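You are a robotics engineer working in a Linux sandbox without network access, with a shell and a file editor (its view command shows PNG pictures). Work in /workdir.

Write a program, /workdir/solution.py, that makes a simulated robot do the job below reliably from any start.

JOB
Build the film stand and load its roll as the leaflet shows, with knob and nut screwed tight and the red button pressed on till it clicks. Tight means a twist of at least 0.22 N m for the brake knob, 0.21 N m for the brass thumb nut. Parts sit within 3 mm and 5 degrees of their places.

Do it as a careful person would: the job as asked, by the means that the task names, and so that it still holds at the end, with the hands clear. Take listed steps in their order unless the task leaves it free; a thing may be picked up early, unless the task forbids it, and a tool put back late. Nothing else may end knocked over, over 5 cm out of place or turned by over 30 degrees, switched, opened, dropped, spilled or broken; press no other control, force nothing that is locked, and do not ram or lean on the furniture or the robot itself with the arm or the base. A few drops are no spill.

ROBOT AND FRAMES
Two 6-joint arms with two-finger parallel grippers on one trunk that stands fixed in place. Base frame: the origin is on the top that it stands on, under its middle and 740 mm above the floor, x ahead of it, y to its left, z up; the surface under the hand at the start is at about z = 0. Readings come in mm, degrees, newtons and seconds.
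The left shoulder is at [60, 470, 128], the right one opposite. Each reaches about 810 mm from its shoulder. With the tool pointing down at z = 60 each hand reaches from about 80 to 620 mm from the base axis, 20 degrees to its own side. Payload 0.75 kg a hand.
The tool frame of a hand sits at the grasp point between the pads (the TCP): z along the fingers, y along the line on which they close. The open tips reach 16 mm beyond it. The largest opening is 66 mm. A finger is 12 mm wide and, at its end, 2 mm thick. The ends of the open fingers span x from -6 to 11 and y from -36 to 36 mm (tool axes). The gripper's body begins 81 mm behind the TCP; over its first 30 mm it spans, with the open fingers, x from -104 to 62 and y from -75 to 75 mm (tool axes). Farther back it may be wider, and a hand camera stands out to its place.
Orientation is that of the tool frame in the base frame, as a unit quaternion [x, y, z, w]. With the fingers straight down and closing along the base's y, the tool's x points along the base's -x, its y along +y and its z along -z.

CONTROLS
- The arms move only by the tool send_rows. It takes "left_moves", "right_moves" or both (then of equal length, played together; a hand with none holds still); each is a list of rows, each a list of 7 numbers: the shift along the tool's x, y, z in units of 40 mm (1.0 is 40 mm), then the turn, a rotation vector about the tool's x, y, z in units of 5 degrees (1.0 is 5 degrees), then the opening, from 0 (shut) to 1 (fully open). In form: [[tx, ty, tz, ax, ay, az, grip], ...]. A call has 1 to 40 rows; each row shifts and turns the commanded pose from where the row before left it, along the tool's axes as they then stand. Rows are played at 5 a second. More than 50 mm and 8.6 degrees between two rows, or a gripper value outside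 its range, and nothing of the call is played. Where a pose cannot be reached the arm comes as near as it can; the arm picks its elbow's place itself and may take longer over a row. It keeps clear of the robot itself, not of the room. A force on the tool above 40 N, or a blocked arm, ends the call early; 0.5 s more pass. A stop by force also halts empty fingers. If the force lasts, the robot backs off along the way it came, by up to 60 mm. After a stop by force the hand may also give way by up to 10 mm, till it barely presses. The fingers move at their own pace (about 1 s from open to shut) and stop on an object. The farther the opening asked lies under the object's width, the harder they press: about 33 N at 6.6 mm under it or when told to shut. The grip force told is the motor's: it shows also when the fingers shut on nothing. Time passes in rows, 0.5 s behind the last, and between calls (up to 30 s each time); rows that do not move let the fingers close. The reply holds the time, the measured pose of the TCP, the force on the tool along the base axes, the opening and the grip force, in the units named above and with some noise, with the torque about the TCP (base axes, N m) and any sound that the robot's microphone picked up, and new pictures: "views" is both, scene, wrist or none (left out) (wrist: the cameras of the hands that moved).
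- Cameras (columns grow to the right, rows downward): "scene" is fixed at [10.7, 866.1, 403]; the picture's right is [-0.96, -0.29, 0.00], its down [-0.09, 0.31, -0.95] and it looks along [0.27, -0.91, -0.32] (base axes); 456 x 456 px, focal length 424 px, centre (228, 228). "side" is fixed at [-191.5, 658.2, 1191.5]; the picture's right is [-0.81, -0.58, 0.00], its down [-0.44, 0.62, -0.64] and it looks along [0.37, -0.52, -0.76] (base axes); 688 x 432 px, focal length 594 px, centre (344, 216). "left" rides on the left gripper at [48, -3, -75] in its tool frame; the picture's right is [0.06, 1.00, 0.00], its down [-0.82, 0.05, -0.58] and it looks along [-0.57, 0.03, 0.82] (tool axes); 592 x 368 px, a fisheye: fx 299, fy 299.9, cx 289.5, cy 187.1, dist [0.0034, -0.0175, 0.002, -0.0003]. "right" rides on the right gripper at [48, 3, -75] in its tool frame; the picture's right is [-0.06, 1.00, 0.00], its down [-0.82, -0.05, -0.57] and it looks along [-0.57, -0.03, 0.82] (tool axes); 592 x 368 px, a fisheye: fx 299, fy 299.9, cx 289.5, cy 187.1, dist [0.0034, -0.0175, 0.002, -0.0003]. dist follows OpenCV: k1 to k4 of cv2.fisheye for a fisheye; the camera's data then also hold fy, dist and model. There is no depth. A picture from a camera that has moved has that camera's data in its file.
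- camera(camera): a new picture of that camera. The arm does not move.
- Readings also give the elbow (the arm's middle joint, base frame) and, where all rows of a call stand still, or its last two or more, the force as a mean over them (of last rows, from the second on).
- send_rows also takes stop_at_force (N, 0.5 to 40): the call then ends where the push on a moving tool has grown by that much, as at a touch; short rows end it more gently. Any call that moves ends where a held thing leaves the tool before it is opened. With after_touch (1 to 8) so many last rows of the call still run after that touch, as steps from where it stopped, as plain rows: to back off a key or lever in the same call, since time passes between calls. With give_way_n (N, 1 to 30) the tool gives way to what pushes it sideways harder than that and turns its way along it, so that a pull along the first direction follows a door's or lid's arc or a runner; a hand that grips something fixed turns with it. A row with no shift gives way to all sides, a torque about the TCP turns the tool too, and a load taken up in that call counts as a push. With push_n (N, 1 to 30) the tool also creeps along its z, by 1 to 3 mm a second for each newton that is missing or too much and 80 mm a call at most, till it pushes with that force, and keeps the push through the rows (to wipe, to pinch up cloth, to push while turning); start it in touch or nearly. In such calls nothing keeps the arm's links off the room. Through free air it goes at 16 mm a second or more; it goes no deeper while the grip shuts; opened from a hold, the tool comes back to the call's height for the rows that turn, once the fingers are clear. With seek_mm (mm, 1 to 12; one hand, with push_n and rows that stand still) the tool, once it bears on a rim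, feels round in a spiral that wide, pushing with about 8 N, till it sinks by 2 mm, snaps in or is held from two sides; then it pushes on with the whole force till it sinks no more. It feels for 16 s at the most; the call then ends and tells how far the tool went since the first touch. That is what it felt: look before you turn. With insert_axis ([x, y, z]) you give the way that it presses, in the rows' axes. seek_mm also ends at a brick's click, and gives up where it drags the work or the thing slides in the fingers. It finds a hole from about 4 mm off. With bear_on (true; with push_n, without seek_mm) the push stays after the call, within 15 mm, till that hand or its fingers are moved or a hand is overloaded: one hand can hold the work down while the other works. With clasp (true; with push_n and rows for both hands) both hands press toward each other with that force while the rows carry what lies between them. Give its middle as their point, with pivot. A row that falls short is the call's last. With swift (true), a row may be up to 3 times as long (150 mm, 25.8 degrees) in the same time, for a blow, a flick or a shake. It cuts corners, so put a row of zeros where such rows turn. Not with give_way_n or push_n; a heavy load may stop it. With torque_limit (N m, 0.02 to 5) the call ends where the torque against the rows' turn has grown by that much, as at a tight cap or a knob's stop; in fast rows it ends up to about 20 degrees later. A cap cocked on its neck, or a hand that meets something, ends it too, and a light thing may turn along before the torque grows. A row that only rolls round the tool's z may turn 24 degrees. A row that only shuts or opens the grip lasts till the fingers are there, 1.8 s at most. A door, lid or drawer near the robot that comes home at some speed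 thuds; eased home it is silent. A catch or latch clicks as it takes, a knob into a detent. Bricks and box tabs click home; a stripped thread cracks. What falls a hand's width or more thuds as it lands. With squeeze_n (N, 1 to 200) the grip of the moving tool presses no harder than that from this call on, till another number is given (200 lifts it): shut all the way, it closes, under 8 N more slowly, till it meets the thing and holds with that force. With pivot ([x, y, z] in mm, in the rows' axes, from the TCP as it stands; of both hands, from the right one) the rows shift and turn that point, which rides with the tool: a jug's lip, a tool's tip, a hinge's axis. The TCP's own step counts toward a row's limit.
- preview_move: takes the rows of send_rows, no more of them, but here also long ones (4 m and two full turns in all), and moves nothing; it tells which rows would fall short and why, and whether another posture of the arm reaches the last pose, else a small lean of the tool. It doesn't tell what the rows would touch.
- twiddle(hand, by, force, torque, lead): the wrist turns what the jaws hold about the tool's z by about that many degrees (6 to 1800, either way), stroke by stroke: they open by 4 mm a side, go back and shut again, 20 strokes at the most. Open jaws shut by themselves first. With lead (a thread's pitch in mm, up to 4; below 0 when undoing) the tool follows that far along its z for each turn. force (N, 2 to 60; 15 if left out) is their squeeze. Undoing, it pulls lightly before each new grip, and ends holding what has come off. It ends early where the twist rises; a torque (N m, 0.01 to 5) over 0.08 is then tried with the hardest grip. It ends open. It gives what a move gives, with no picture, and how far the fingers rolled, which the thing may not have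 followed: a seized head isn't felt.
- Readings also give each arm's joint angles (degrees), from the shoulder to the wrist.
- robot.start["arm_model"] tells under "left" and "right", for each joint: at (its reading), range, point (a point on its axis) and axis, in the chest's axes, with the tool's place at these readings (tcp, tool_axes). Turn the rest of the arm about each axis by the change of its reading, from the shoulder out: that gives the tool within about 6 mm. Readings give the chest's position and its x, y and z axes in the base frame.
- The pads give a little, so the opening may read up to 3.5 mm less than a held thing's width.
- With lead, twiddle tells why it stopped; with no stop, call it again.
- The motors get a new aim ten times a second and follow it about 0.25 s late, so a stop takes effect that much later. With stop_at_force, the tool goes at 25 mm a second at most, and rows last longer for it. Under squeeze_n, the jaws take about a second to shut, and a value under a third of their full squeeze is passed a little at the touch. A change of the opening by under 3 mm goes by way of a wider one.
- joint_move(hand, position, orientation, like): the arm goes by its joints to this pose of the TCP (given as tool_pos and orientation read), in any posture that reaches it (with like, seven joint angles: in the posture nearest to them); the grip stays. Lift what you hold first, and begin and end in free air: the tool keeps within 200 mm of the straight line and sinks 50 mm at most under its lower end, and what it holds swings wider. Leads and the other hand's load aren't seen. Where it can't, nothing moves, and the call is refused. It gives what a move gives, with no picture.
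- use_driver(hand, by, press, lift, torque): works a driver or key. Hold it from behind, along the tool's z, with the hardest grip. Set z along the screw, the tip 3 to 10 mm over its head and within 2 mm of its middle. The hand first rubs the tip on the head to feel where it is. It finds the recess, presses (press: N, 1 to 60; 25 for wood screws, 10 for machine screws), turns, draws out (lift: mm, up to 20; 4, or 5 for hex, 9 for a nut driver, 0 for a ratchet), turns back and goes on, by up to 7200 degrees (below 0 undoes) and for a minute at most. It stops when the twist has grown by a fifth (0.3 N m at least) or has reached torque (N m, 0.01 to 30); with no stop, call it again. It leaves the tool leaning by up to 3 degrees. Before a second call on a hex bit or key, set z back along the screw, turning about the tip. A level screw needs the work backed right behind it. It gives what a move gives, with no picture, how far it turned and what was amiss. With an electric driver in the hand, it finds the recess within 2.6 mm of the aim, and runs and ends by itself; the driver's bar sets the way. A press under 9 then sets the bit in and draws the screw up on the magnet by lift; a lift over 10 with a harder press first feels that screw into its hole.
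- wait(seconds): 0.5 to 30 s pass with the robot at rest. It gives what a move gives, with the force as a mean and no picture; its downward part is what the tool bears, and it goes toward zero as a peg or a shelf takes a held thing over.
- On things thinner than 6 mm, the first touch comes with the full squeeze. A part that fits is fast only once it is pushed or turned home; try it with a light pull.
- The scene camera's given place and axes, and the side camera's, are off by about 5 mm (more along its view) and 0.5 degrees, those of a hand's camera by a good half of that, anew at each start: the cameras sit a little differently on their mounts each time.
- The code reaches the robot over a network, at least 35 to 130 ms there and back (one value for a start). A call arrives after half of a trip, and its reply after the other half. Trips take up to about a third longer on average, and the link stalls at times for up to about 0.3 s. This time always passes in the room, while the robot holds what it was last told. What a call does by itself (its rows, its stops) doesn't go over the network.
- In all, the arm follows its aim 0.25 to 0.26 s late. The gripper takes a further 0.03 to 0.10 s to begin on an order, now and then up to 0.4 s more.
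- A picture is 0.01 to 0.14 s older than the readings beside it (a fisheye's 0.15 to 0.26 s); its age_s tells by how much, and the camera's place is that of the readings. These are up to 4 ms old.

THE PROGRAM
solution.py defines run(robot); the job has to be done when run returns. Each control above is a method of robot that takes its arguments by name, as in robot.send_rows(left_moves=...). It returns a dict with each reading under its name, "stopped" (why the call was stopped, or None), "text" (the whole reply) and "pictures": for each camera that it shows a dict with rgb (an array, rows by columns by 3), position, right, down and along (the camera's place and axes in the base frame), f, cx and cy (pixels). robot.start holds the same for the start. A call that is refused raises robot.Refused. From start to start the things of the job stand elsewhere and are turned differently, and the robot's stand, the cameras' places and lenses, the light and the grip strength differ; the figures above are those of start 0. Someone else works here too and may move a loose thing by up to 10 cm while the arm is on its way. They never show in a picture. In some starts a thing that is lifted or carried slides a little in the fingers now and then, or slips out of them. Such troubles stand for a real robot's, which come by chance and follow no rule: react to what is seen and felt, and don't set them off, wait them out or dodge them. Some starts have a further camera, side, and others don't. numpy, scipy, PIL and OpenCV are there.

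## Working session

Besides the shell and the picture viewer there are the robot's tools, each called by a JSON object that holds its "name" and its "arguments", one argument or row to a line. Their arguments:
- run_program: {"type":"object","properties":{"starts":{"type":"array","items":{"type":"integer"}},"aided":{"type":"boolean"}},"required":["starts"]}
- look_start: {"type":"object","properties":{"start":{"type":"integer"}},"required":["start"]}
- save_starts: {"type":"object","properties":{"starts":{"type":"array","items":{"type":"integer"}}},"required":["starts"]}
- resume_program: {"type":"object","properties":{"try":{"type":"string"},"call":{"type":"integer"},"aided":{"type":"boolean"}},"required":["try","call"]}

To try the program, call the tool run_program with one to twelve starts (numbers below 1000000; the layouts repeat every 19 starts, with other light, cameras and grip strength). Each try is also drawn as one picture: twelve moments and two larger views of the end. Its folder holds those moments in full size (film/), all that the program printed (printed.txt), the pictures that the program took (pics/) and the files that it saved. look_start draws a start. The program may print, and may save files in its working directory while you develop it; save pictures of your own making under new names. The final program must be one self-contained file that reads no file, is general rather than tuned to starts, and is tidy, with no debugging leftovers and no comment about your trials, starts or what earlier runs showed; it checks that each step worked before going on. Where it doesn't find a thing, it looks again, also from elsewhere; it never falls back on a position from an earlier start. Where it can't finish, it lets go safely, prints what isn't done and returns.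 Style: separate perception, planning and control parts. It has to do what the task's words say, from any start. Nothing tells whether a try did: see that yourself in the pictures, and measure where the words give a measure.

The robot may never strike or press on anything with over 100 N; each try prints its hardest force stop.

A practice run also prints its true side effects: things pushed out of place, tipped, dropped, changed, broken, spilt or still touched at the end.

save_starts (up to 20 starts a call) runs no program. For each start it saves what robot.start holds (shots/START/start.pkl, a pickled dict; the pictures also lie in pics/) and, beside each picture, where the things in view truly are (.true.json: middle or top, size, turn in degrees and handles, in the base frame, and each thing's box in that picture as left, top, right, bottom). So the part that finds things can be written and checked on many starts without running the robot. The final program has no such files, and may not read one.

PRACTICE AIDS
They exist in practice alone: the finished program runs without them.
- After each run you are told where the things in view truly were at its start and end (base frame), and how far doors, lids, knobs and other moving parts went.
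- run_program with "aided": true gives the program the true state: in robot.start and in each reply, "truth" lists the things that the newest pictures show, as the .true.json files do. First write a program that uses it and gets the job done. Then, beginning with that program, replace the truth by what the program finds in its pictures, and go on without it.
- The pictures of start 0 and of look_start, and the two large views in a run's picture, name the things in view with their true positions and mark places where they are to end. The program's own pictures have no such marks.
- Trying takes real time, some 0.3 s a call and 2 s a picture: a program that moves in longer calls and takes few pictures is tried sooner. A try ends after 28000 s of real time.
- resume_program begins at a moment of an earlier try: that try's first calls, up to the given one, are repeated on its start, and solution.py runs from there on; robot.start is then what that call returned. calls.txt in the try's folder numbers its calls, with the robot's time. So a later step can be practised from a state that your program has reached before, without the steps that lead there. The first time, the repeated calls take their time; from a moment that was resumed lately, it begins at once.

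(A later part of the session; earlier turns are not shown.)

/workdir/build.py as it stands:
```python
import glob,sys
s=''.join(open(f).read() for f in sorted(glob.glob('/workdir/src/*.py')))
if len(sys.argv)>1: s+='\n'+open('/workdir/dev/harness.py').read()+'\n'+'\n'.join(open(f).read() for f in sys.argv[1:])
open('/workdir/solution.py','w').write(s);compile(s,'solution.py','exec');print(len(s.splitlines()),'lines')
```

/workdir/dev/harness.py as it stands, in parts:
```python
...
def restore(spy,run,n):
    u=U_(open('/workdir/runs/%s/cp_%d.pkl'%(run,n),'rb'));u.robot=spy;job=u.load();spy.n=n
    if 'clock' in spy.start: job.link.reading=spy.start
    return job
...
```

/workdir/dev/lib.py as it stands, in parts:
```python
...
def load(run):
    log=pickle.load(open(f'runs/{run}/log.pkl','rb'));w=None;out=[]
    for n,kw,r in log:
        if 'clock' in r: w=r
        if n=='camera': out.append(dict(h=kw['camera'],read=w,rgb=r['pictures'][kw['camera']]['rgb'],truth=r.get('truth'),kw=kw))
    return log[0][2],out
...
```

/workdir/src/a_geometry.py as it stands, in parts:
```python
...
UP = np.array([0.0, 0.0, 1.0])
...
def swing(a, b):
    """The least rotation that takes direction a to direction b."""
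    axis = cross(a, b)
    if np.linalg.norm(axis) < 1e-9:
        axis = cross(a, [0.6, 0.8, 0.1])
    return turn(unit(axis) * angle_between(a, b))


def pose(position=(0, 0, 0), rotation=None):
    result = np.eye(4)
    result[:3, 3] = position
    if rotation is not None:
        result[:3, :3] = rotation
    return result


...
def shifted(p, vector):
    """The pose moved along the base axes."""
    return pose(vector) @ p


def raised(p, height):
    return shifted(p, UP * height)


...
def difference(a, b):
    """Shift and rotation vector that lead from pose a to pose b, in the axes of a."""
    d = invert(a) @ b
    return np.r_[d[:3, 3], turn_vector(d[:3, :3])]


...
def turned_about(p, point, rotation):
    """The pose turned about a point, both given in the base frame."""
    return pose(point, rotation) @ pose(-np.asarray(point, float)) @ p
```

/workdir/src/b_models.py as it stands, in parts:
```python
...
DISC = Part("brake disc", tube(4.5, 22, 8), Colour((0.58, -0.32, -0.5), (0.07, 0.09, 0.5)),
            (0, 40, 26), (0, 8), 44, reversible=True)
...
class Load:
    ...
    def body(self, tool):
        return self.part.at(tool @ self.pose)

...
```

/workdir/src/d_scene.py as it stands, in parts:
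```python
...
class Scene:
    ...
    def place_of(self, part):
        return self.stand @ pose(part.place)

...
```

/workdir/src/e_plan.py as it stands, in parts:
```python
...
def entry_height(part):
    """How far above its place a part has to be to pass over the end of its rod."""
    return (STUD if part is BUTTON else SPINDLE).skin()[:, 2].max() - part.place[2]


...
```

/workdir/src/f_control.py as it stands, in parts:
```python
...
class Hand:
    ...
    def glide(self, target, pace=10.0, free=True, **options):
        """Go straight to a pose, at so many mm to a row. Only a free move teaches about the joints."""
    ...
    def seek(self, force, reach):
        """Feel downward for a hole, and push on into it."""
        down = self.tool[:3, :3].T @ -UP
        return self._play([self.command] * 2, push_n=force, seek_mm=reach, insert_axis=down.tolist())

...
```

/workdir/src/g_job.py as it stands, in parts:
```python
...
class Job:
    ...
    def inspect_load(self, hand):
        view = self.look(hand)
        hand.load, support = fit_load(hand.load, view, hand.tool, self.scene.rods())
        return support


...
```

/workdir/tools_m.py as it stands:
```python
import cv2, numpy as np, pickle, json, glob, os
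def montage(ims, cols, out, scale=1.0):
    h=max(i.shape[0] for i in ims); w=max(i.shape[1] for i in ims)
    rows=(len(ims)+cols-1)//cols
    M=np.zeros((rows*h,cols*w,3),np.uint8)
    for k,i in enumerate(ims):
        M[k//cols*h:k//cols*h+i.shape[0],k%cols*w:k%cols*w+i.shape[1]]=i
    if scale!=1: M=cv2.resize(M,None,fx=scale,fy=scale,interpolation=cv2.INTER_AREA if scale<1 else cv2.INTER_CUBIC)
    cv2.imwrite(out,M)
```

```bash
cd /workdir && cat runs/010_start6/printed.txt | cut -c1-170
```

```text
start q [-60.31  32.12  36.89 110.1 ] lead [-0.34  0.59  0.22  0.22 -0.28  0.24] sum 0.53 pos-cmd [ 1.65  1.41 -4.77] [-9.6, 17.6, -10.9]
still q [-60.32  32.17  36.78 110.15] lead [-0.33  0.54  0.33  0.22 -0.33  0.24] sum 0.53 pos-cmd [ 1.65  1.31 -4.67] [-9.0, 16.7, -9.6]
still q [-60.33  32.19  36.75 110.16] lead [-0.32  0.52  0.36  0.22 -0.35  0.26] sum 0.53 pos-cmd [ 1.55  1.21 -4.67] [-7.9, 15.2, -8.8]
still q [-60.33  32.19  36.75 110.16] lead [-0.32  0.52  0.36  0.22 -0.35  0.26] sum 0.53 pos-cmd [ 1.55  1.21 -4.67] [-7.6, 14.6, -7.7]
down q [-60.34  32.26  37.38 109.79] lead [-0.3   0.3   0.21  0.19 -0.3   0.15] sum 0.21 pos-cmd [ 1.75  0.81 -7.37] [5.3, -10.3, 7.5]
down q [-60.35  32.24  37.78 109.49] lead [-0.3   0.17  0.28  0.27 -0.32  0.18] sum 0.13 pos-cmd [ 1.65  0.41 -8.17] [6.5, -9.7, 6.8]
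down q [-60.32  32.3   37.92 109.3 ] lead [-0.33 -0.04  0.61  0.27 -0.44  0.15] sum 0.13 pos-cmd [ 2.15  0.01 -8.37] [5.2, -10.6, 7.6]
down q [-60.34  32.26  38.66 108.76] lead [-0.3  -0.14  0.32  0.26 -0.21  0.17] sum -0.03 pos-cmd [  2.25  -0.49 -10.67] [6.3, -11.9, 7.3]
down q [-60.5   32.02  39.5  108.15] lead [-0.15 -0.05 -0.07  0.08  0.1  -0.09] sum -0.02 pos-cmd [  1.65  -0.99 -11.77] [7.9, -12.6, 7.9]
down q [-60.46  32.09  39.89 107.93] lead [-0.19 -0.25 -0.02  0.15  0.01 -0.11] sum -0.26 pos-cmd [  1.85  -1.09 -13.37] [8.5, -16.1, 8.6]
down q [-60.47  32.15  39.9  107.87] lead [-0.18 -0.44  0.4   0.15 -0.22 -0.11] sum -0.26 pos-cmd [  1.95  -1.39 -12.87] [9.0, -15.2, 7.6]
down q [-60.47  32.02  40.84 107.21] lead [-0.18 -0.44 -0.12  0.13  0.13 -0.1 ] sum -0.42 pos-cmd [  2.05  -1.59 -15.47] [10.9, -18.7, 8.3]
down q [-60.5   31.91  41.37 106.79] lead [-0.15 -0.46 -0.23  0.13  0.26 -0.08] sum -0.42 pos-cmd [  1.95  -1.89 -16.17] [11.6, -19.2, 8.7]
down q [-60.46  31.89  41.69 106.59] lead [-0.19 -0.55 -0.14  0.21  0.18 -0.1 ] sum -0.51 pos-cmd [  2.05  -1.89 -16.57] [11.9, -20.5, 9.3]
down q [-60.48  32.17  41.57 106.65] lead [-0.17 -0.96  0.38  0.11 -0.17 -0.1 ] sum -0.74 pos-cmd [  2.45  -2.29 -17.47] [13.1, -21.0, 9.8]
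down q [-60.47  31.95  41.93 106.35] lead [-0.18 -0.85  0.42  0.12 -0.15 -0.11] sum -0.58 pos-cmd [  2.45  -2.19 -16.37] [8.1, -14.4, 4.9]
down q [-60.44  31.9   42.1  106.16] lead [-0.21 -0.91  0.64  0.21 -0.24 -0.12] sum -0.51 pos-cmd [  2.55  -2.39 -15.77] [7.1, -11.6, 3.6]
down q [-60.49  31.95  42.27 106.01] lead [-0.16 -1.07  0.86  0.12 -0.37 -0.09] sum -0.58 pos-cmd [  2.55  -2.69 -16.07] [11.8, -21.1, 8.2]
down q [-60.49  31.92  42.56 105.91] lead [-0.16 -1.15  0.95  0.1  -0.55 -0.1 ] sum -0.74 pos-cmd [  2.45  -2.39 -16.27] [10.9, -17.3, 7.3]
down q [-60.5   31.75  43.45 105.2 ] lead [-0.15 -1.08  0.44  0.1  -0.1  -0.09] sum -0.74 pos-cmd [  2.55  -2.69 -18.27] [12.7, -21.5, 8.2]
down q [-60.5   31.71  43.68 105.01] lead [-0.15 -1.14  0.58  0.1  -0.18 -0.09] sum -0.74 pos-cmd [  2.55  -2.79 -18.07] [13.1, -22.5, 9.1]
down q [-60.5   31.53  44.13 104.74] lead [-0.14 -1.06  0.5   0.1  -0.18 -0.09] sum -0.74 pos-cmd [  2.35  -2.49 -17.77] [12.6, -21.3, 8.7]
down q [-60.51  31.57  44.01 104.81] lead [-0.14 -1.2   0.98  0.1  -0.52 -0.08] sum -0.74 pos-cmd [  2.35  -2.59 -16.57] [9.5, -17.1, 6.2]
down q [-60.5   31.46  44.33 104.45] lead [-0.15 -1.18  1.01  0.12 -0.42 -0.09] sum -0.58 pos-cmd [  2.55  -2.89 -16.17] [11.9, -20.0, 8.4]
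down q [-60.51  31.42  44.73 104.09] lead [-0.14 -1.23  0.97  0.12 -0.32 -0.08] sum -0.58 pos-cmd [  2.65  -3.19 -16.87] [11.4, -19.9, 7.7]
down q [-60.5   31.38  45.15 103.95] lead [-0.15 -1.28  0.9   0.18 -0.45 -0.07] sum -0.83 pos-cmd [  2.25  -2.79 -17.67] [13.3, -21.6, 8.8]
down q [-60.5   31.3   45.48 103.7 ] lead [-0.15 -1.29  0.91  0.18 -0.45 -0.18] sum -0.83 pos-cmd [  2.25  -2.79 -17.67] [13.5, -21.0, 7.5]
down q [-60.48  31.22  45.83 103.43] lead [-0.17 -1.3   0.9   0.18 -0.43 -0.21] sum -0.83 pos-cmd [  2.45  -2.69 -17.77] [12.2, -22.2, 7.5]
down q [-60.5   30.76  46.77 102.95] lead [-0.15 -0.92  0.3   0.18 -0.21 -0.19] sum -0.83 pos-cmd [  1.65  -1.69 -17.57] [12.8, -21.5, 8.4]
down q [-60.51  30.73  46.95 102.63] lead [-0.14 -0.97  0.44  0.19 -0.14 -0.18] sum -0.67 pos-cmd [  1.85  -2.29 -17.27] [11.2, -20.6, 7.6]
up   q [-60.51  30.71  46.97 102.65] lead [-0.14 -0.86  0.1   0.19  0.09 -0.17] sum -0.67 pos-cmd [  1.75  -2.19 -18.07] [10.1, -18.8, 6.1]
up   q [-60.51  30.71  46.93 102.68] lead [-0.14 -0.79 -0.2   0.19  0.32 -0.17] sum -0.67 pos-cmd [  1.75  -2.19 -18.97] [10.3, -17.8, 5.4]
up   q [-60.52  30.57  47.02 102.73] lead [-0.12 -0.56 -0.63  0.19  0.52 -0.16] sum -0.67 pos-cmd [  1.35  -1.69 -19.17] [-1.4, 1.5, -6.1]
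up   q [-60.52  30.59  46.71 102.94] lead [-0.13 -0.5  -0.66  0.12  0.57 -0.18] sum -0.58 pos-cmd [  1.65  -1.59 -18.77] [-0.6, 0.0, -4.3]
up   q [-60.55  30.71  45.57 103.8 ] lead [-0.1  -0.53  0.13  0.13 -0.03 -0.03] sum -0.42 pos-cmd [  1.25  -1.59 -14.97] [-4.1, 6.5, -6.0]
up   q [-60.58  30.63  45.67 103.69] lead [-0.07 -0.35 -0.32  0.05  0.34 -0.02] sum -0.34 pos-cmd [  1.25  -1.59 -15.77] [2.5, -3.0, -0.8]
up   q [-60.5   30.76  44.63 104.36] lead [-0.15 -0.39  0.35  0.16 -0.06 -0.18] sum -0.10 pos-cmd [  1.65  -1.59 -12.67] [-5.7, 10.7, -8.1]
up   q [-60.56  30.7   44.3  104.66] lead [-0.09 -0.24  0.32  0.08 -0.1  -0.15] sum -0.02 pos-cmd [  1.25  -1.29 -11.47] [-6.0, 10.7, -7.5]
up   q [-60.56  30.71  44.27 104.69] lead [-0.09 -0.15 -0.01  0.08  0.14 -0.15] sum -0.02 pos-cmd [  1.25  -1.29 -12.37] [-1.4, 3.8, -3.7]
up   q [-60.57  30.64  44.22 104.8 ] lead [-0.08  0.01 -0.33  0.08  0.3  -0.13] sum -0.02 pos-cmd [  0.95  -0.99 -12.57] [-4.6, 10.8, -8.5]
up   q [-60.54  30.62  44.19 104.93] lead [-0.11  0.14 -0.68  0.16  0.44 -0.04] sum -0.10 pos-cmd [  0.75  -0.59 -13.27] [-5.4, 8.4, -8.0]
up   q [-60.54  30.59  43.52 105.39] lead [-0.11  0.28 -0.39  0.1   0.25 -0.05] sum 0.14 pos-cmd [  0.75  -0.29 -10.57] [-7.2, 12.4, -8.7]
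up   q [-60.53  30.61  43.33 105.57] lead [-0.12  0.37 -0.58  0.1   0.36 -0.06] sum 0.14 pos-cmd [  0.75  -0.09 -10.77] [-8.4, 12.2, -8.2]
up   q [-60.55  30.51  43.24 105.59] lead [-0.1   0.58 -0.88  0.11  0.61 -0.04] sum 0.30 pos-cmd [  0.55  -0.09 -10.47] [-7.9, 13.3, -8.2]
up   q [-60.57  30.69  42.48 106.09] lead [-0.08  0.51 -0.52  0.03  0.4  -0.03] sum 0.39 pos-cmd [ 0.65 -0.19 -9.17] [-8.4, 14.6, -7.5]
up   q [-60.53  30.63  42.32 106.23] lead [-0.12  0.69 -0.77  0.12  0.54 -0.05] sum 0.46 pos-cmd [ 0.55  0.11 -8.87] [-7.6, 15.4, -8.6]
up   q [-60.53  30.59  42.23 106.36] lead [-0.12  0.85 -1.09  0.12  0.7  -0.05] sum 0.46 pos-cmd [ 0.35  0.41 -9.07] [-1.7, 2.1, -2.0]
up   q [-60.54  30.73  41.79 106.66] lead [-0.11  0.84 -1.07  0.12  0.69 -0.04] sum 0.46 pos-cmd [ 0.35  0.31 -9.07] [-8.8, 15.9, -9.1]
up   q [-60.58  31.26  40.3  107.54] lead [-0.06  0.44 -0.    0.04  0.11 -0.02] sum 0.55 pos-cmd [ 0.65 -0.49 -7.17] [-9.0, 16.8, -9.7]
up   q [-60.59  31.22  40.2  107.67] lead [-0.06  0.61 -0.33  0.04  0.27 -0.02] sum 0.55 pos-cmd [ 0.45 -0.19 -7.37] [-10.1, 17.0, -9.5]
up   q [-60.54  31.36  39.83 107.99] lead [-0.11  0.6  -0.4   0.12  0.26 -0.04] sum 0.46 pos-cmd [ 0.55  0.01 -7.77] [-8.9, 16.3, -9.9]
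up   q [-60.56  31.33  39.51 108.25] lead [-0.08  0.78 -0.53  0.05  0.3  -0.04] sum 0.55 pos-cmd [ 0.35  0.41 -6.87] [-9.6, 17.3, -10.1]
up   q [-60.59  31.31  39.29 108.49] lead [-0.06  0.93 -0.76  0.05  0.38 -0.01] sum 0.55 pos-cmd [-0.05  0.71 -6.67] [-9.4, 17.6, -10.9]
up   q [-60.58  31.84  38.14 109.12] lead [-0.07  0.56 -0.07  0.05  0.06 -0.02] sum 0.55 pos-cmd [ 0.45 -0.09 -6.47] [-9.6, 17.5, -10.4]
up   q [-60.55  32.03  37.7  109.45] lead [-0.1   0.52 -0.11  0.13  0.05 -0.02] sum 0.46 pos-cmd [ 0.45 -0.09 -6.97] [-11.0, 17.3, -10.3]
up   q [-60.56  32.02  37.57 109.59] lead [-0.09  0.69 -0.46  0.13  0.23 -0.01] sum 0.46 pos-cmd [ 0.25  0.11 -7.27] [-9.9, 18.0, -10.2]
ramp1 q [-60.57  33.62  36.71 110.06] lead [-0.08 -0.9   0.4   0.11 -0.25 -0.01] sum -0.75 pos-cmd [  1.85  -2.69 -16.87] [4.1, -7.5, 0.6]
ramp1 q [-60.56  33.8   36.63 109.97] lead [-0.08 -1.06  0.48  0.11 -0.16 -0.01] sum -0.74 pos-cmd [  2.25  -3.39 -17.97] [10.6, -20.6, 8.6]
ramp1 q [-60.58  33.69  36.74 109.97] lead [-0.07 -0.96  0.37  0.11 -0.16 -0.15] sum -0.74 pos-cmd [  1.95  -3.09 -17.57] [13.3, -23.3, 9.9]
ramp1 q [-60.57  33.73  36.69 109.98] lead [-0.08 -1.    0.42  0.11 -0.17 -0.11] sum -0.74 pos-cmd [  2.05  -3.19 -17.67] [13.1, -22.5, 10.5]
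ramp1 q [-60.57  33.9   36.42 110.07] lead [-0.08 -1.17  0.69  0.11 -0.26 -0.12] sum -0.74 pos-cmd [  2.35  -3.59 -17.87] [13.2, -23.0, 10.1]
ramp5 q [-60.59  33.73  36.71 109.96] lead [-0.06 -1.    0.4   0.11 -0.15 -0.14] sum -0.74 pos-cmd [  1.95  -3.29 -17.77] [12.6, -22.4, 10.0]
ramp5 q [-60.6   33.41  37.34 109.64] lead [-0.05 -0.69 -0.23  0.11  0.17 -0.12] sum -0.75 pos-cmd [  1.55  -2.79 -18.17] [13.6, -21.8, 9.5]
ramp5 q [-60.61  33.99  36.4  110.  ] lead [-0.04 -1.26  0.71  0.11 -0.19 -0.07] sum -0.74 pos-cmd [  2.25  -4.19 -18.57] [12.7, -21.5, 10.2]
ramp5 q [-60.6   33.89  36.5  110.  ] lead [-0.05 -1.16  0.61  0.11 -0.19 -0.13] sum -0.74 pos-cmd [  2.15  -3.79 -18.17] [11.9, -22.4, 9.5]
ramp5 q [-60.63  33.83  36.73 109.84] lead [-0.02 -1.1   0.38  0.11 -0.03 -0.06] sum -0.74 pos-cmd [  1.95  -3.99 -18.77] [12.7, -22.3, 10.2]
step q [-60.75  33.71  36.74 109.86] lead [ 0.11 -0.98  0.37  0.03 -0.05  0.  ] sum -0.66 pos-cmd [  1.05  -4.09 -17.77] [12.8, -22.4, 10.9]
step q [-60.73  33.76  36.44 110.21] lead [ 0.08 -1.03  0.67  0.11 -0.39  0.  ] sum -0.75 pos-cmd [  0.75  -3.59 -16.67] [12.7, -23.8, 10.2]
step q [-60.67  35.36  33.58 111.46] lead [ 0.03 -2.62  3.53  0.11 -1.65 -0.01] sum -0.74 pos-cmd [  2.95  -6.59 -16.67] [13.0, -23.2, 10.2]
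step q [-60.63  33.78  36.55 110.06] lead [-0.02 -1.05  0.56  0.11 -0.25 -0.09] sum -0.74 pos-cmd [  1.65  -3.49 -17.47] [13.0, -21.9, 10.7]
step q [-60.68  33.31  37.33 109.76] lead [ 0.03 -0.58 -0.22  0.11  0.05 -0.04] sum -0.75 pos-cmd [  0.65  -2.59 -17.17] [12.8, -22.6, 10.2]
slow q [-60.68  34.06  36.11 110.22] lead [ 0.03 -1.33  0.99  0.11 -0.41 -0.  ] sum -0.74 pos-cmd [  1.65  -4.39 -17.77] [12.2, -21.6, 9.9]
slow q [-60.7   34.16  36.04 110.11] lead [ 0.06 -1.43  1.07  0.03 -0.29 -0.01] sum -0.65 pos-cmd [  2.05  -4.99 -18.27] [12.0, -21.9, 10.9]
slow q [-60.7   34.74  35.06 110.67] lead [ 0.05 -2.    2.05  0.01 -0.86 -0.06] sum -0.81 pos-cmd [  2.55  -5.69 -18.47] [13.4, -23.7, 10.6]
slow q [-60.68  34.75  34.77 110.88] lead [ 0.03 -2.02  2.34  0.11 -1.06 -0.01] sum -0.74 pos-cmd [  2.35  -5.59 -17.17] [13.0, -21.9, 10.5]
slow q [-60.68  34.69  35.31 110.47] lead [ 0.04 -1.95  1.8   0.01 -0.66 -0.07] sum -0.81 pos-cmd [  2.75  -5.79 -19.27] [13.1, -23.6, 10.0]
joint q [-60.68  33.6   36.97 109.74] lead [ 0.03 -0.87  0.14  0.03  0.08 -0.07] sum -0.66 pos-cmd [  1.55  -3.59 -17.97] [12.3, -22.7, 9.7]
joint q [-60.69  33.8   36.57 110.09] lead [ 0.04 -1.07  0.54  0.02 -0.28 -0.03] sum -0.82 pos-cmd [  1.45  -3.49 -17.77] [12.4, -23.5, 9.5]
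joint q [-60.66  33.74  36.73 109.93] lead [ 0.01 -1.01  0.38  0.11 -0.12 -0.06] sum -0.74 pos-cmd [  1.45  -3.69 -17.97] [12.3, -22.8, 9.2]
joint q [-60.6   33.94  36.39 110.14] lead [-0.05 -1.21  0.72  0.01 -0.33 -0.12] sum -0.82 pos-cmd [  2.35  -3.49 -18.07] [12.9, -22.7, 10.2]
joint q [-60.58  33.65  36.72 110.02] lead [-0.07 -0.92  0.39  0.11 -0.21 -0.15] sum -0.75 pos-cmd [  1.85  -2.89 -17.17] [13.1, -22.7, 10.3]
```

```bash
cd /workdir && cat > tmp/t26.py <<'E'
exec(open('dev/lib.py').read())
log=pickle.load(open(f'runs/010_start6/log.pkl','rb'))
for i,(n,kw,r) in enumerate(log):
    if 6<=i<=24 or 78<=i<=100: print(i,n,len(kw.get('left_moves',[])),r['clock'],np.array(r['left_joint angles'])[[1,3,5]],round(np.array(r['left_joint angles'])[[1,3,5]].sum(),1),r['left_tool_pos'],r['left_orientation'],r['left_wrist_force'])
E
python3 tmp/t26.py
```

```text
6 send_rows 2 9.3 [ 32.2  36.7 110.2] 179.1 [304.2, 41.4, 258.3] [0.34, 0.94, -0.005, 0.006] [-7.9, 15.2, -8.8]
7 send_rows 2 10.3 [ 32.2  36.7 110.2] 179.1 [304.2, 41.4, 258.3] [0.34, 0.94, -0.005, 0.006] [-7.6, 14.6, -7.7]
8 send_rows 1 11.1 [ 32.2  37.4 109.7] 179.3 [304.4, 41.0, 254.6] [0.341, 0.94, -0.003, 0.004] [5.3, -10.3, 7.5]
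9 send_rows 1 11.9 [ 32.2  37.8 109.5] 179.5 [304.3, 40.6, 252.8] [0.341, 0.94, -0.003, 0.003] [6.5, -9.7, 6.8]
10 send_rows 1 12.7 [ 32.2  38.1 109.2] 179.5 [304.8, 40.2, 251.6] [0.341, 0.94, -0.003, 0.003] [5.2, -10.6, 7.6]
11 send_rows 1 13.5 [ 32.2  38.7 108.8] 179.7 [304.9, 39.7, 248.3] [0.341, 0.94, -0.002, 0.002] [6.3, -11.9, 7.3]
12 send_rows 1 14.2 [ 32.2  39.2 108.4] 179.8 [304.3, 39.2, 246.2] [0.344, 0.939, -0.001, 0.003] [7.9, -12.6, 7.9]
13 send_rows 1 15.0 [ 32.2  39.8 108. ] 180.0 [304.5, 39.1, 243.6] [0.344, 0.939, 0.0, 0.001] [8.5, -16.1, 8.6]
14 send_rows 1 15.8 [ 32.2  39.9 107.9] 180.0 [304.6, 38.8, 243.1] [0.344, 0.939, 0.0, 0.001] [9.0, -15.2, 7.6]
15 send_rows 1 16.6 [ 32.1  40.6 107.4] 180.1 [304.7, 38.6, 239.5] [0.344, 0.939, 0.001, 0.0] [10.9, -18.7, 8.3]
16 send_rows 1 17.4 [ 32.1  41.  107.1] 180.2 [304.6, 38.3, 237.8] [0.344, 0.939, 0.001, 0.0] [11.6, -19.2, 8.7]
17 send_rows 1 18.2 [ 32.1  41.3 106.9] 180.3 [304.7, 38.3, 236.4] [0.344, 0.939, 0.001, -0.001] [11.9, -20.5, 9.3]
18 send_rows 1 18.9 [ 32.1  41.8 106.5] 180.4 [305.1, 37.9, 234.5] [0.344, 0.939, 0.003, -0.002] [13.1, -21.0, 9.8]
19 send_rows 1 19.7 [ 32.   41.8 106.5] 180.3 [305.1, 38.0, 234.6] [0.344, 0.939, 0.002, -0.001] [8.1, -14.4, 4.9]
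20 send_rows 1 20.5 [ 32.   41.9 106.4] 180.3 [305.2, 37.8, 234.2] [0.344, 0.939, 0.001, -0.001] [7.1, -11.6, 3.6]
21 send_rows 1 21.4 [ 32.   42.2 106.1] 180.3 [305.2, 37.5, 232.9] [0.344, 0.939, 0.002, -0.001] [11.8, -21.1, 8.2]
22 send_rows 1 22.2 [ 31.9  42.5 105.9] 180.3 [305.1, 37.8, 231.7] [0.344, 0.939, 0.003, -0.002] [10.9, -17.3, 7.3]
23 send_rows 1 23.0 [ 31.8  43.3 105.4] 180.5 [305.2, 37.5, 228.7] [0.344, 0.939, 0.003, -0.002] [12.7, -21.5, 8.2]
24 send_rows 1 23.8 [ 31.8  43.6 105.1] 180.5 [305.2, 37.4, 227.9] [0.344, 0.939, 0.003, -0.002] [13.1, -22.5, 9.1]
78 send_rows 4 84.4 [ 35.5  28.3 115.4] 179.2 [303.2, 38.9, 270.5] [0.345, 0.938, -0.004, 0.007] [-10.5, 17.0, -11.3]
79 send_rows 10 87.0 [ 33.8  36.8 109.8] 180.4 [304.6, 36.2, 244.2] [0.345, 0.939, 0.003, -0.002] [12.7, -22.3, 10.2]
80 send_rows 4 88.4 [ 35.5  28.5 115.2] 179.2 [302.5, 38.2, 269.7] [0.345, 0.938, -0.004, 0.007] [-8.4, 17.0, -10.6]
81 send_rows 3 89.6 [ 33.8  36.5 110.1] 180.4 [303.7, 36.1, 245.2] [0.345, 0.938, 0.003, -0.001] [12.8, -22.4, 10.9]
82 send_rows 4 91.0 [ 35.7  27.3 116.1] 179.1 [301.7, 39.5, 273.3] [0.345, 0.938, -0.004, 0.007] [-9.1, 17.0, -10.8]
83 send_rows 3 92.2 [ 33.8  36.3 110.3] 180.4 [303.4, 36.6, 246.3] [0.345, 0.938, 0.003, -0.002] [12.7, -23.8, 10.2]
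84 send_rows 4 93.5 [ 37.3  24.5 117.3] 179.1 [303.4, 37.3, 272.5] [0.345, 0.938, -0.004, 0.007] [-2.0, 2.7, -0.7]
85 send_rows 3 94.7 [ 35.4  33.5 111.5] 180.4 [305.6, 33.6, 246.3] [0.345, 0.939, 0.003, -0.002] [13.0, -23.2, 10.2]
86 send_rows 4 96.1 [ 35.8  27.5 115.8] 179.1 [302.8, 38.4, 271.3] [0.345, 0.938, -0.004, 0.007] [-9.6, 16.0, -9.3]
87 send_rows 3 97.3 [ 33.9  36.4 110.2] 180.5 [304.3, 36.7, 245.5] [0.345, 0.938, 0.003, -0.002] [13.0, -21.9, 10.7]
88 send_rows 4 98.7 [ 34.9  29.1 115.1] 179.1 [302.0, 40.1, 271.4] [0.345, 0.938, -0.005, 0.007] [-10.0, 17.3, -10.7]
89 send_rows 3 99.8 [ 33.4  37.2 109.8] 180.4 [303.3, 37.6, 245.8] [0.345, 0.938, 0.003, -0.002] [12.8, -22.6, 10.2]
90 send_rows 4 101.2 [ 35.   29.  115.2] 179.2 [302.2, 40.0, 271.4] [0.345, 0.938, -0.003, 0.007] [-6.2, 11.3, -7.1]
91 send_rows 15 104.8 [ 34.1  36.  110.3] 180.4 [304.3, 35.8, 245.2] [0.345, 0.939, 0.003, -0.002] [12.2, -21.6, 9.9]
92 send_rows 4 106.2 [ 36.1  27.1 115.9] 179.1 [303.1, 38.0, 270.7] [0.345, 0.938, -0.004, 0.007] [-10.1, 15.9, -10.8]
93 send_rows 15 109.8 [ 34.2  36.  110.1] 180.3 [304.7, 35.2, 244.7] [0.345, 0.939, 0.003, -0.001] [12.0, -21.9, 10.9]
94 send_rows 4 111.2 [ 35.8  28.  115.3] 179.1 [303.2, 37.5, 269.2] [0.345, 0.938, -0.004, 0.007] [-9.9, 17.2, -10.4]
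95 send_rows 15 114.7 [ 34.7  35.1 110.7] 180.5 [305.2, 34.5, 244.5] [0.345, 0.938, 0.004, -0.002] [13.4, -23.7, 10.6]
96 send_rows 4 116.1 [ 36.3  26.8 116.1] 179.2 [303.1, 37.6, 270.4] [0.345, 0.938, -0.003, 0.007] [-8.8, 16.9, -9.9]
97 send_rows 15 119.7 [ 34.7  34.9 110.8] 180.4 [305.0, 34.6, 245.8] [0.345, 0.939, 0.003, -0.002] [13.0, -21.9, 10.5]
98 send_rows 4 121.1 [ 37.2  25.2 116.8] 179.2 [304.1, 36.4, 270.6] [0.345, 0.938, -0.004, 0.007] [-9.3, 16.1, -9.7]
99 send_rows 15 124.7 [ 34.6  35.5 110.4] 180.5 [305.4, 34.4, 243.7] [0.345, 0.938, 0.004, -0.002] [13.1, -23.6, 10.0]
100 send_rows 4 126.0 [ 37.1  25.4 116.7] 179.2 [304.3, 36.4, 270.3] [0.345, 0.938, -0.004, 0.007] [-9.0, 16.8, -10.1]
```

```bash
cd /workdir && cat > dev/e3.py <<'E'
def note(r): return [l for l in r['text'].splitlines() if not l.startswith(('left','right','chest','clock'))]
def experiment(spy):
    job=restore(spy,'009_start6',58);part=DISC;hand=job.hands['left'];entry=entry_height(part);rng=np.random.default_rng(1)
    place=job.scene.place_of(part)
    def goal_now():
        w=hand.load.body(hand.tool).pose;return shifted(turned_about(hand.tool,w[:3,3],swing(w[:3,2],UP)),place[:3,3]-w[:3,3])
    goal=goal_now()
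    def off(): return hand.load.body(hand.tool).pose[:3,3]-place[:3,3]-UP*entry
    for mode,r in [('plain',x) for x in (1,1,1.5,1.5,2,2,2,2.5,2.5,2.5,3,3)]+[('seek',x) for x in (2,2.5,3,3,4,4)]:
        hand.glide(raised(goal,entry+26),free=False)
        b=hand.load.pose.copy();s=job.inspect_load(hand);d=difference(b,hand.load.pose);goal=goal_now()
        a=rng.uniform(0,6.28);g=shifted(goal,[r*np.cos(a),r*np.sin(a),0])
        hand.glide(shifted(raised(g,entry+16),[4,2,0]),pace=20);hand.glide(raised(g,entry+5),pace=20);o=off();t0=hand.link.reading['clock']
        if mode=='plain': hand.glide(raised(g,entry-8),pace=2.5,free=False);n=''
        else: n=note(hand.seek(6,5))
        print(mode,r,'slid',d[[0,2,4]],'before',o,'|%.1f|'%np.hypot(*o[:2]),'after',off(),hand.link.reading['left_wrist_force'],'%.0fs'%(hand.link.reading['clock']-t0),n)
E
python3 build.py dev/e3.py
```

```text
1725 lines
```

{"name": "resume_program", "arguments": {
  "try": "009_start6",
  "call": 58,
  "aided": true
}}

```text
start 6: the program ran to its end; ended at 294 s after 108 calls; force stops 0; side effects: fs brake is still touched; fs brake does not stay where it was left; picture: runs/011_start6/film.png
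truly, at the start (base frame, mm): brake disc middle [240.0, 273.0, 16.0], turned 66.0 degrees; lower core plug middle [430.0, 281.0, 24.0], turned -63.0 degrees; bundling film roll middle [143.0, -93.0, 52.0], turned -7.0 degrees; upper core plug middle [111.0, -327.0, 13.0], turned 154.0 degrees; collar middle [120.0, -219.0, 8.0], turned -151.0 degrees; guide roller middle [150.0, 276.0, 56.0], turned -14.0 degrees; bridge bar middle [126.0, 69.0, 16.0], turned -151.0 degrees; brake knob middle [301.0, 352.0, 11.0], turned -86.0 degrees; brass thumb nut middle [405.0, -96.0, 20.0], turned 155.0 degrees; film catch button middle [166.0, 209.0, 21.0], turned 76.0 degrees; film stand base middle [303.0, 0.0, 82.0], turned -90.0 degrees; film stand board middle [283.0, 0.0, 13.0], turned -90.0 degrees; film stand leaflet middle [551.0, -14.0, 133.0], turned -90.0 degrees
truly, at the end (base frame, mm): brake disc middle [298.0, 41.0, 155.0], turned 42.0 degrees; lower core plug middle [430.0, 281.0, 24.0], turned -63.0 degrees; bundling film roll middle [143.0, -93.0, 52.0], turned -7.0 degrees; upper core plug middle [111.0, -327.0, 13.0], turned 154.0 degrees; collar middle [120.0, -219.0, 8.0], turned -151.0 degrees; guide roller middle [150.0, 276.0, 56.0], turned -14.0 degrees; bridge bar middle [125.0, 69.0, 16.0], turned -151.0 degrees; brake knob middle [301.0, 352.0, 11.0], turned -86.0 degrees; brass thumb nut middle [405.0, -96.0, 20.0], turned 155.0 degrees; film catch button middle [166.0, 209.0, 21.0], turned 76.0 degrees; film stand base middle [303.0, 0.0, 82.0], turned -90.0 degrees; film stand board middle [283.0, 0.0, 13.0], turned -90.0 degrees; film stand leaflet middle [551.0, -14.0, 133.0], turned -90.0 degrees
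4.7, 8.3] 2s 
plain 1.5 slid [-0.    0.01  0.  ] before [1.42 1.11 6.56] |1.8| after [2.34 1.24 0.2 ] [1.4, 0.4, 10.7] 2s 
plain 1.5 slid [-0.18  0.1  -0.01] before [ 0.98 -0.52  5.76] |1.1| after [ 2.16 -0.98  0.58] [8.4, -12.6, 8.8] 2s 
plain 2 slid [-0.01  0.03  0.05] before [-0.12  0.9   6.24] |0.9| after [-0.21  0.88 -0.46] [9.3, -14.9, 6.1] 2s 
plain 2 slid [-0.01 -0.01  0.07] before [-1.2   1.6   6.65] |2.0| after [-0.18  0.67 -5.62] [9.3, -14.8, 3.0] 2s 
plain 2 slid [ 0.02 -0.03 -0.04] before [ 0.77 -0.92  0.16] |1.2| after [ 0.72 -0.55 -5.22] [1.3, -2.0, 5.7] 2s 
plain 2.5 slid [-0.14 -0.02  0.06] before [-0.07  0.98  6.19] |1.0| after [-1.63  0.54  0.08] [7.6, -14.1, 8.7] 2s 
plain 2.5 slid [ 0.03 -0.05 -0.09] before [-3.72 -0.41  4.49] |3.7| after [-2.72 -1.9   0.1 ] [2.8, -5.4, 17.5] 2s 
plain 2.5 slid [-0.14  0.14  0.17] before [2.34 0.26 3.62] |2.4| after [3.27 0.69 0.46] [6.8, -12.0, 10.2] 2s 
plain 3 slid [ 0.02  0.06 -0.19] before [-0.57 -2.01  2.18] |2.1| after [-0.07 -2.62  0.33] [3.8, -4.8, 16.8] 2s 
plain 3 slid [-0.05 -0.06  0.52] before [-2.4   0.01  5.07] |2.4| after [-3.06 -0.58  0.2 ] [8.4, -14.0, 8.0] 2s 
seek 2 slid [ 0.   -0.01 -0.12] before [-0.31  2.31  6.91] |2.3| after [  0.36   0.91 -71.57] [-0.5, 3.5, 2.8] 11s ['the left tool went since the first touch: [0.6, -1.4, -71.8]']
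   [142 send_rows stopped: stopped in row 2 (left hand): it sank and bears again, or is held from two sides; the commanded pose is now the measured one]
seek 2.5 slid [ 0.03 -0.05 -0.08] before [ 0.32 -2.62  0.06] |2.6| after [  0.08   0.62 -18.92] [-3.1, 4.4, -2.9] 8s ['the left tool went since the first touch: [-0.7, 3.3, -18.9]', 'stopped in row 2 (left hand): it sank and bears again, or is held from two sides; the commanded pose is now the measured one']
seek 3 slid [-0.2   0.23  1.27] before [-0.38  3.96  3.52] |4.0| after [  0.     0.28 -62.39] [1.3, -0.6, 4.2] 11s ['the left tool went since the first touch: [-0.2, -3.3, -62.5]']
seek 3 slid [ 0.05 -0.03 -0.16] before [-4.71 -0.26  0.2 ] |4.7| after [ 1.2  -4.22  0.02] [-0.8, -1.1, 17.6] 18s ['the left tool went since the first touch: [5.7, -3.4, 0.0]']
seek 4 slid [-0.23  0.21  0.58] before [8.6  5.87 0.41] |10.4| after [9.85 5.96 0.14] [10.8, -13.1, 11.7] 17s ['the left tool went since the first touch: [1.3, 0.1, 0.0]']
seek 4 slid [0.04 0.06 0.1 ] before [-7.81  3.19  0.37] |8.4| after [-4.1   1.08 -0.07] [-11.3, 10.4, 12.9] 17s ['the left tool went since the first touch: [3.4, -1.5, -0.2]']
```

```bash
cd /workdir && ls -la . src dev tmp | head -120 && wc -l src/*.py && cat build.py && cat src/a_geometry.py
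```

```text
.:
total 132
drwxr-xr-x  9 agent agent  4096 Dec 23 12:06 .
drwxr-xr-x 22 root  root   4096 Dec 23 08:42 ..
-rw-r--r--  1 agent agent   319 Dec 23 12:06 build.py
drwxr-xr-x  2 agent agent  4096 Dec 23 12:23 dev
-rw-r--r--  1 agent agent   926 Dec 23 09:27 kin0.py
drwxr-xr-x  2 agent agent  4096 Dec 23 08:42 pics
drwxr-xr-x 19 agent agent  4096 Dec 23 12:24 runs
drwxr-xr-x 21 agent agent  4096 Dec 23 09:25 shots
-rw-r--r--  1 agent agent 83227 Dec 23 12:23 solution.py
drwxr-xr-x  2 agent agent  4096 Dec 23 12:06 src
drwxr-xr-x  3 agent agent  4096 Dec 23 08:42 start0
drwxr-xr-x  2 agent agent  4096 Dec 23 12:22 tmp
-rw-r--r--  1 agent agent   475 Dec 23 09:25 tools_m.py

dev:
total 48
drwxr-xr-x 2 agent agent 4096 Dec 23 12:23 .
drwxr-xr-x 9 agent agent 4096 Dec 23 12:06 ..
-rw-r--r-- 1 agent agent 1331 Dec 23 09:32 cam.py
-rw-r--r-- 1 agent agent 2846 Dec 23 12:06 e1.py
-rw-r--r-- 1 agent agent 1279 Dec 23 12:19 e2.py
-rw-r--r-- 1 agent agent 1313 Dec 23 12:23 e3.py
-rw-r--r-- 1 agent agent 1689 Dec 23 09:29 exp_common.py
-rw-r--r-- 1 agent agent 2175 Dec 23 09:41 fit0.py
-rw-r--r-- 1 agent agent 2106 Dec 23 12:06 harness.py
-rw-r--r-- 1 agent agent 1671 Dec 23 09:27 kin.py
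-rw-r--r-- 1 agent agent  752 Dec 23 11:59 layouts.py
-rw-r--r-- 1 agent agent 3458 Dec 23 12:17 lib.py

src:
total 100
drwxr-xr-x 2 agent agent  4096 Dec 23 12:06 .
drwxr-xr-x 9 agent agent  4096 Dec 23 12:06 ..
-rw-r--r-- 1 agent agent  3063 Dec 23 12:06 a_geometry.py
-rw-r--r-- 1 agent agent 20595 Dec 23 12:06 b_models.py
-rw-r--r-- 1 agent agent 14361 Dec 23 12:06 c_percept.py
-rw-r--r-- 1 agent agent 16121 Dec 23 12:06 d_scene.py
-rw-r--r-- 1 agent agent 13849 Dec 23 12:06 e_plan.py
-rw-r--r-- 1 agent agent  7163 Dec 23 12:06 f_control.py
-rw-r--r-- 1 agent agent  4654 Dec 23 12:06 g_job.py

tmp:
total 209632
drwxr-xr-x 2 agent agent      4096 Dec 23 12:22 .
drwxr-xr-x 9 agent agent      4096 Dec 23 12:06 ..
-rw-r--r-- 1 agent agent   2260279 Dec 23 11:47 a.png
-rw-r--r-- 1 agent agent   2663262 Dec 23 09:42 a3.png
-rw-r--r-- 1 agent agent   2428250 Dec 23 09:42 a6.png
-rw-r--r-- 1 agent agent   2587705 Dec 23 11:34 b.png
-rw-r--r-- 1 agent agent      1771 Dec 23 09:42 ba.py
-rw-r--r-- 1 agent agent   3344723 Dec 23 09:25 c.png
-rw-r--r-- 1 agent agent      1476 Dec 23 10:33 colstat.py
-rw-r--r-- 1 agent agent       506 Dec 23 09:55 crops.py
-rw-r--r-- 1 agent agent       186 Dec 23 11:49 f.sh
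-rw-r--r-- 1 agent agent      3479 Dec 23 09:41 fing.pkl
-rw-r--r-- 1 agent agent      1150 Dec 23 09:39 fing.py
-rw-r--r-- 1 agent agent      3649 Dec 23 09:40 fing2.py
-rw-r--r-- 1 agent agent      3645 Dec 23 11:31 fing3.py
-rw-r--r-- 1 agent agent      3479 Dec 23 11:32 fing_lin.pkl
-rw-r--r-- 1 agent agent      2248 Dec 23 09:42 km.py
-rw-r--r-- 1 agent agent     43343 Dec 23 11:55 layouts.pkl
-rw-r--r-- 1 agent agent       466 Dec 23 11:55 layouts.py
-rw-r--r-- 1 agent agent   2248373 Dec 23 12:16 m.png
-rw-r--r-- 1 agent agent      2517 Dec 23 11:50 o1
-rw-r--r-- 1 agent agent      2643 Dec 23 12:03 o1.txt
-rw-r--r-- 1 agent agent      2594 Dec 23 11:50 o2
-rw-r--r-- 1 agent agent      3014 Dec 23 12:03 o2.txt
-rw-r--r-- 1 agent agent       879 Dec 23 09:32 ov.py
-rw-r--r-- 1 agent agent  41722154 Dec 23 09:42 poses3.pkl
-rw-r--r-- 1 agent agent  41673700 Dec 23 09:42 poses6.pkl
-rw-r--r-- 1 agent agent     32853 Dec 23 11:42 prof
-rw-r--r-- 1 agent agent 115463552 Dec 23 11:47 reg6.pkl
-rw-r--r-- 1 agent agent      1213 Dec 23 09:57 rods.py
-rw-r--r-- 1 agent agent      2023 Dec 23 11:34 shapefit.py
-rw-r--r-- 1 agent agent      2871 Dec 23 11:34 shapes.py
-rw-r--r-- 1 agent agent         1 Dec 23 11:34 shapes_over.py
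-rw-r--r-- 1 agent agent      3622 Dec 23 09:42 stand.py
-rw-r--r-- 1 agent agent       447 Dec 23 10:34 t1.py
-rw-r--r-- 1 agent agent      1605 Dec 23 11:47 t10.py
-rw-r--r-- 1 agent agent       870 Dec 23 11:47 t11.py
-rw-r--r-- 1 agent agent       913 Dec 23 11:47 t12.py
-rw-r--r-- 1 agent agent      1017 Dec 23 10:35 t2.py
-rw-r--r-- 1 agent agent       452 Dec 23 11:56 t20.py
-rw-r--r-- 1 agent agent      1115 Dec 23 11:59 t21.py
-rw-r--r-- 1 agent agent       686 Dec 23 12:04 t22.py
-rw-r--r-- 1 agent agent       853 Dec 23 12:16 t23.py
-rw-r--r-- 1 agent agent       495 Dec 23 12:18 t24.py
-rw-r--r-- 1 agent agent       775 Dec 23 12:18 t25.py
-rw-r--r-- 1 agent agent       365 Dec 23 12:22 t26.py
-rw-r--r-- 1 agent agent       570 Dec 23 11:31 t3.py
-rw-r--r-- 1 agent agent       117 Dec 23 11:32 t4.py
-rw-r--r-- 1 agent agent       676 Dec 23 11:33 t5.py
-rw-r--r-- 1 agent agent       921 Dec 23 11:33 t6.py
-rw-r--r-- 1 agent agent       502 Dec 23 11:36 t7.py
-rw-r--r-- 1 agent agent       746 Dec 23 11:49 t8.py
-rw-r--r-- 1 agent agent       740 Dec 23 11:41 t9.py
  116 src/a_geometry.py
  428 src/b_models.py
  289 src/c_percept.py
  301 src/d_scene.py
  260 src/e_plan.py
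  164 src/f_control.py
  106 src/g_job.py
 1664 total
import glob,sys
s=''.join(open(f).read() for f in sorted(glob.glob('/workdir/src/*.py')))
if len(sys.argv)>1: s+='\n'+open('/workdir/dev/harness.py').read()+'\n'+'\n'.join(open(f).read() for f in sys.argv[1:])
open('/workdir/solution.py','w').write(s);compile(s,'solution.py','exec');print(len(s.splitlines()),'lines')
"""Build the film stand and load its roll, in the order of the leaflet.

The file has five parts: geometry, models of the things, perception, planning and control,
followed by the job itself. Lengths are in mm and angles in degrees. A pose is a 4 x 4 matrix.
"""
import copy
import functools
import itertools
from dataclasses import dataclass, replace

import cv2
import numpy as np
from scipy.spatial.transform import Rotation

HANDS = ("left", "right")
UP = np.array([0.0, 0.0, 1.0])


class Trouble(Exception):
    """A step did not work out."""


# ======================================================================================
# Geometry
# ======================================================================================

def unit(v):
    v = np.asarray(v, float)
    return v / np.maximum(np.linalg.norm(v, axis=-1, keepdims=True), 1e-9)


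def cross(a, b):
    """The cross product along the last axis; quicker than numpy's for small arrays."""
    a, b = np.asarray(a), np.asarray(b)
    return a[..., [1, 2, 0]] * b[..., [2, 0, 1]] - a[..., [2, 0, 1]] * b[..., [1, 2, 0]]


def turn(vector):
    """Rotation matrix of a rotation vector."""
    return cv2.Rodrigues(np.radians(np.asarray(vector, float)))[0]


def turn_vector(matrix):
    return Rotation.from_matrix(matrix).as_rotvec(degrees=True)


def about_y(angle):
    c, s = np.cos(np.radians(angle)), np.sin(np.radians(angle))
    return np.array([[c, 0, s], [0, 1, 0], [-s, 0, c]])


def about_z(angle):
    c, s = np.cos(np.radians(angle)), np.sin(np.radians(angle))
    return np.array([[c, -s, 0], [s, c, 0], [0, 0, 1]])


def angle_between(a, b):
    return float(np.degrees(np.arccos(np.clip(unit(a) @ unit(b), -1, 1))))


def swing(a, b):
    """The least rotation that takes direction a to direction b."""
    axis = cross(a, b)
    if np.linalg.norm(axis) < 1e-9:
        axis = cross(a, [0.6, 0.8, 0.1])
    return turn(unit(axis) * angle_between(a, b))


def pose(position=(0, 0, 0), rotation=None):
    result = np.eye(4)
    result[:3, 3] = position
    if rotation is not None:
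        result[:3, :3] = rotation
    return result


def invert(p):
    return pose(-p[:3, :3].T @ p[:3, 3], p[:3, :3].T)


def apply(p, points):
    return np.asarray(points, float) @ p[:3, :3].T + p[:3, 3]


def shifted(p, vector):
    """The pose moved along the base axes."""
    return pose(vector) @ p


def raised(p, height):
    return shifted(p, UP * height)


def step(six):
    """Pose of a shift and a rotation vector."""
    return pose(six[:3], turn(six[3:]))


def difference(a, b):
    """Shift and rotation vector that lead from pose a to pose b, in the axes of a."""
    d = invert(a) @ b
    return np.r_[d[:3, 3], turn_vector(d[:3, :3])]


def between(a, b, share):
    return a @ step(difference(a, b) * share)


def distance(a, b):
    return float(np.linalg.norm(a[:3, 3] - b[:3, 3]))


def turned_about(p, point, rotation):
    """The pose turned about a point, both given in the base frame."""
    return pose(point, rotation) @ pose(-np.asarray(point, float)) @ p
```

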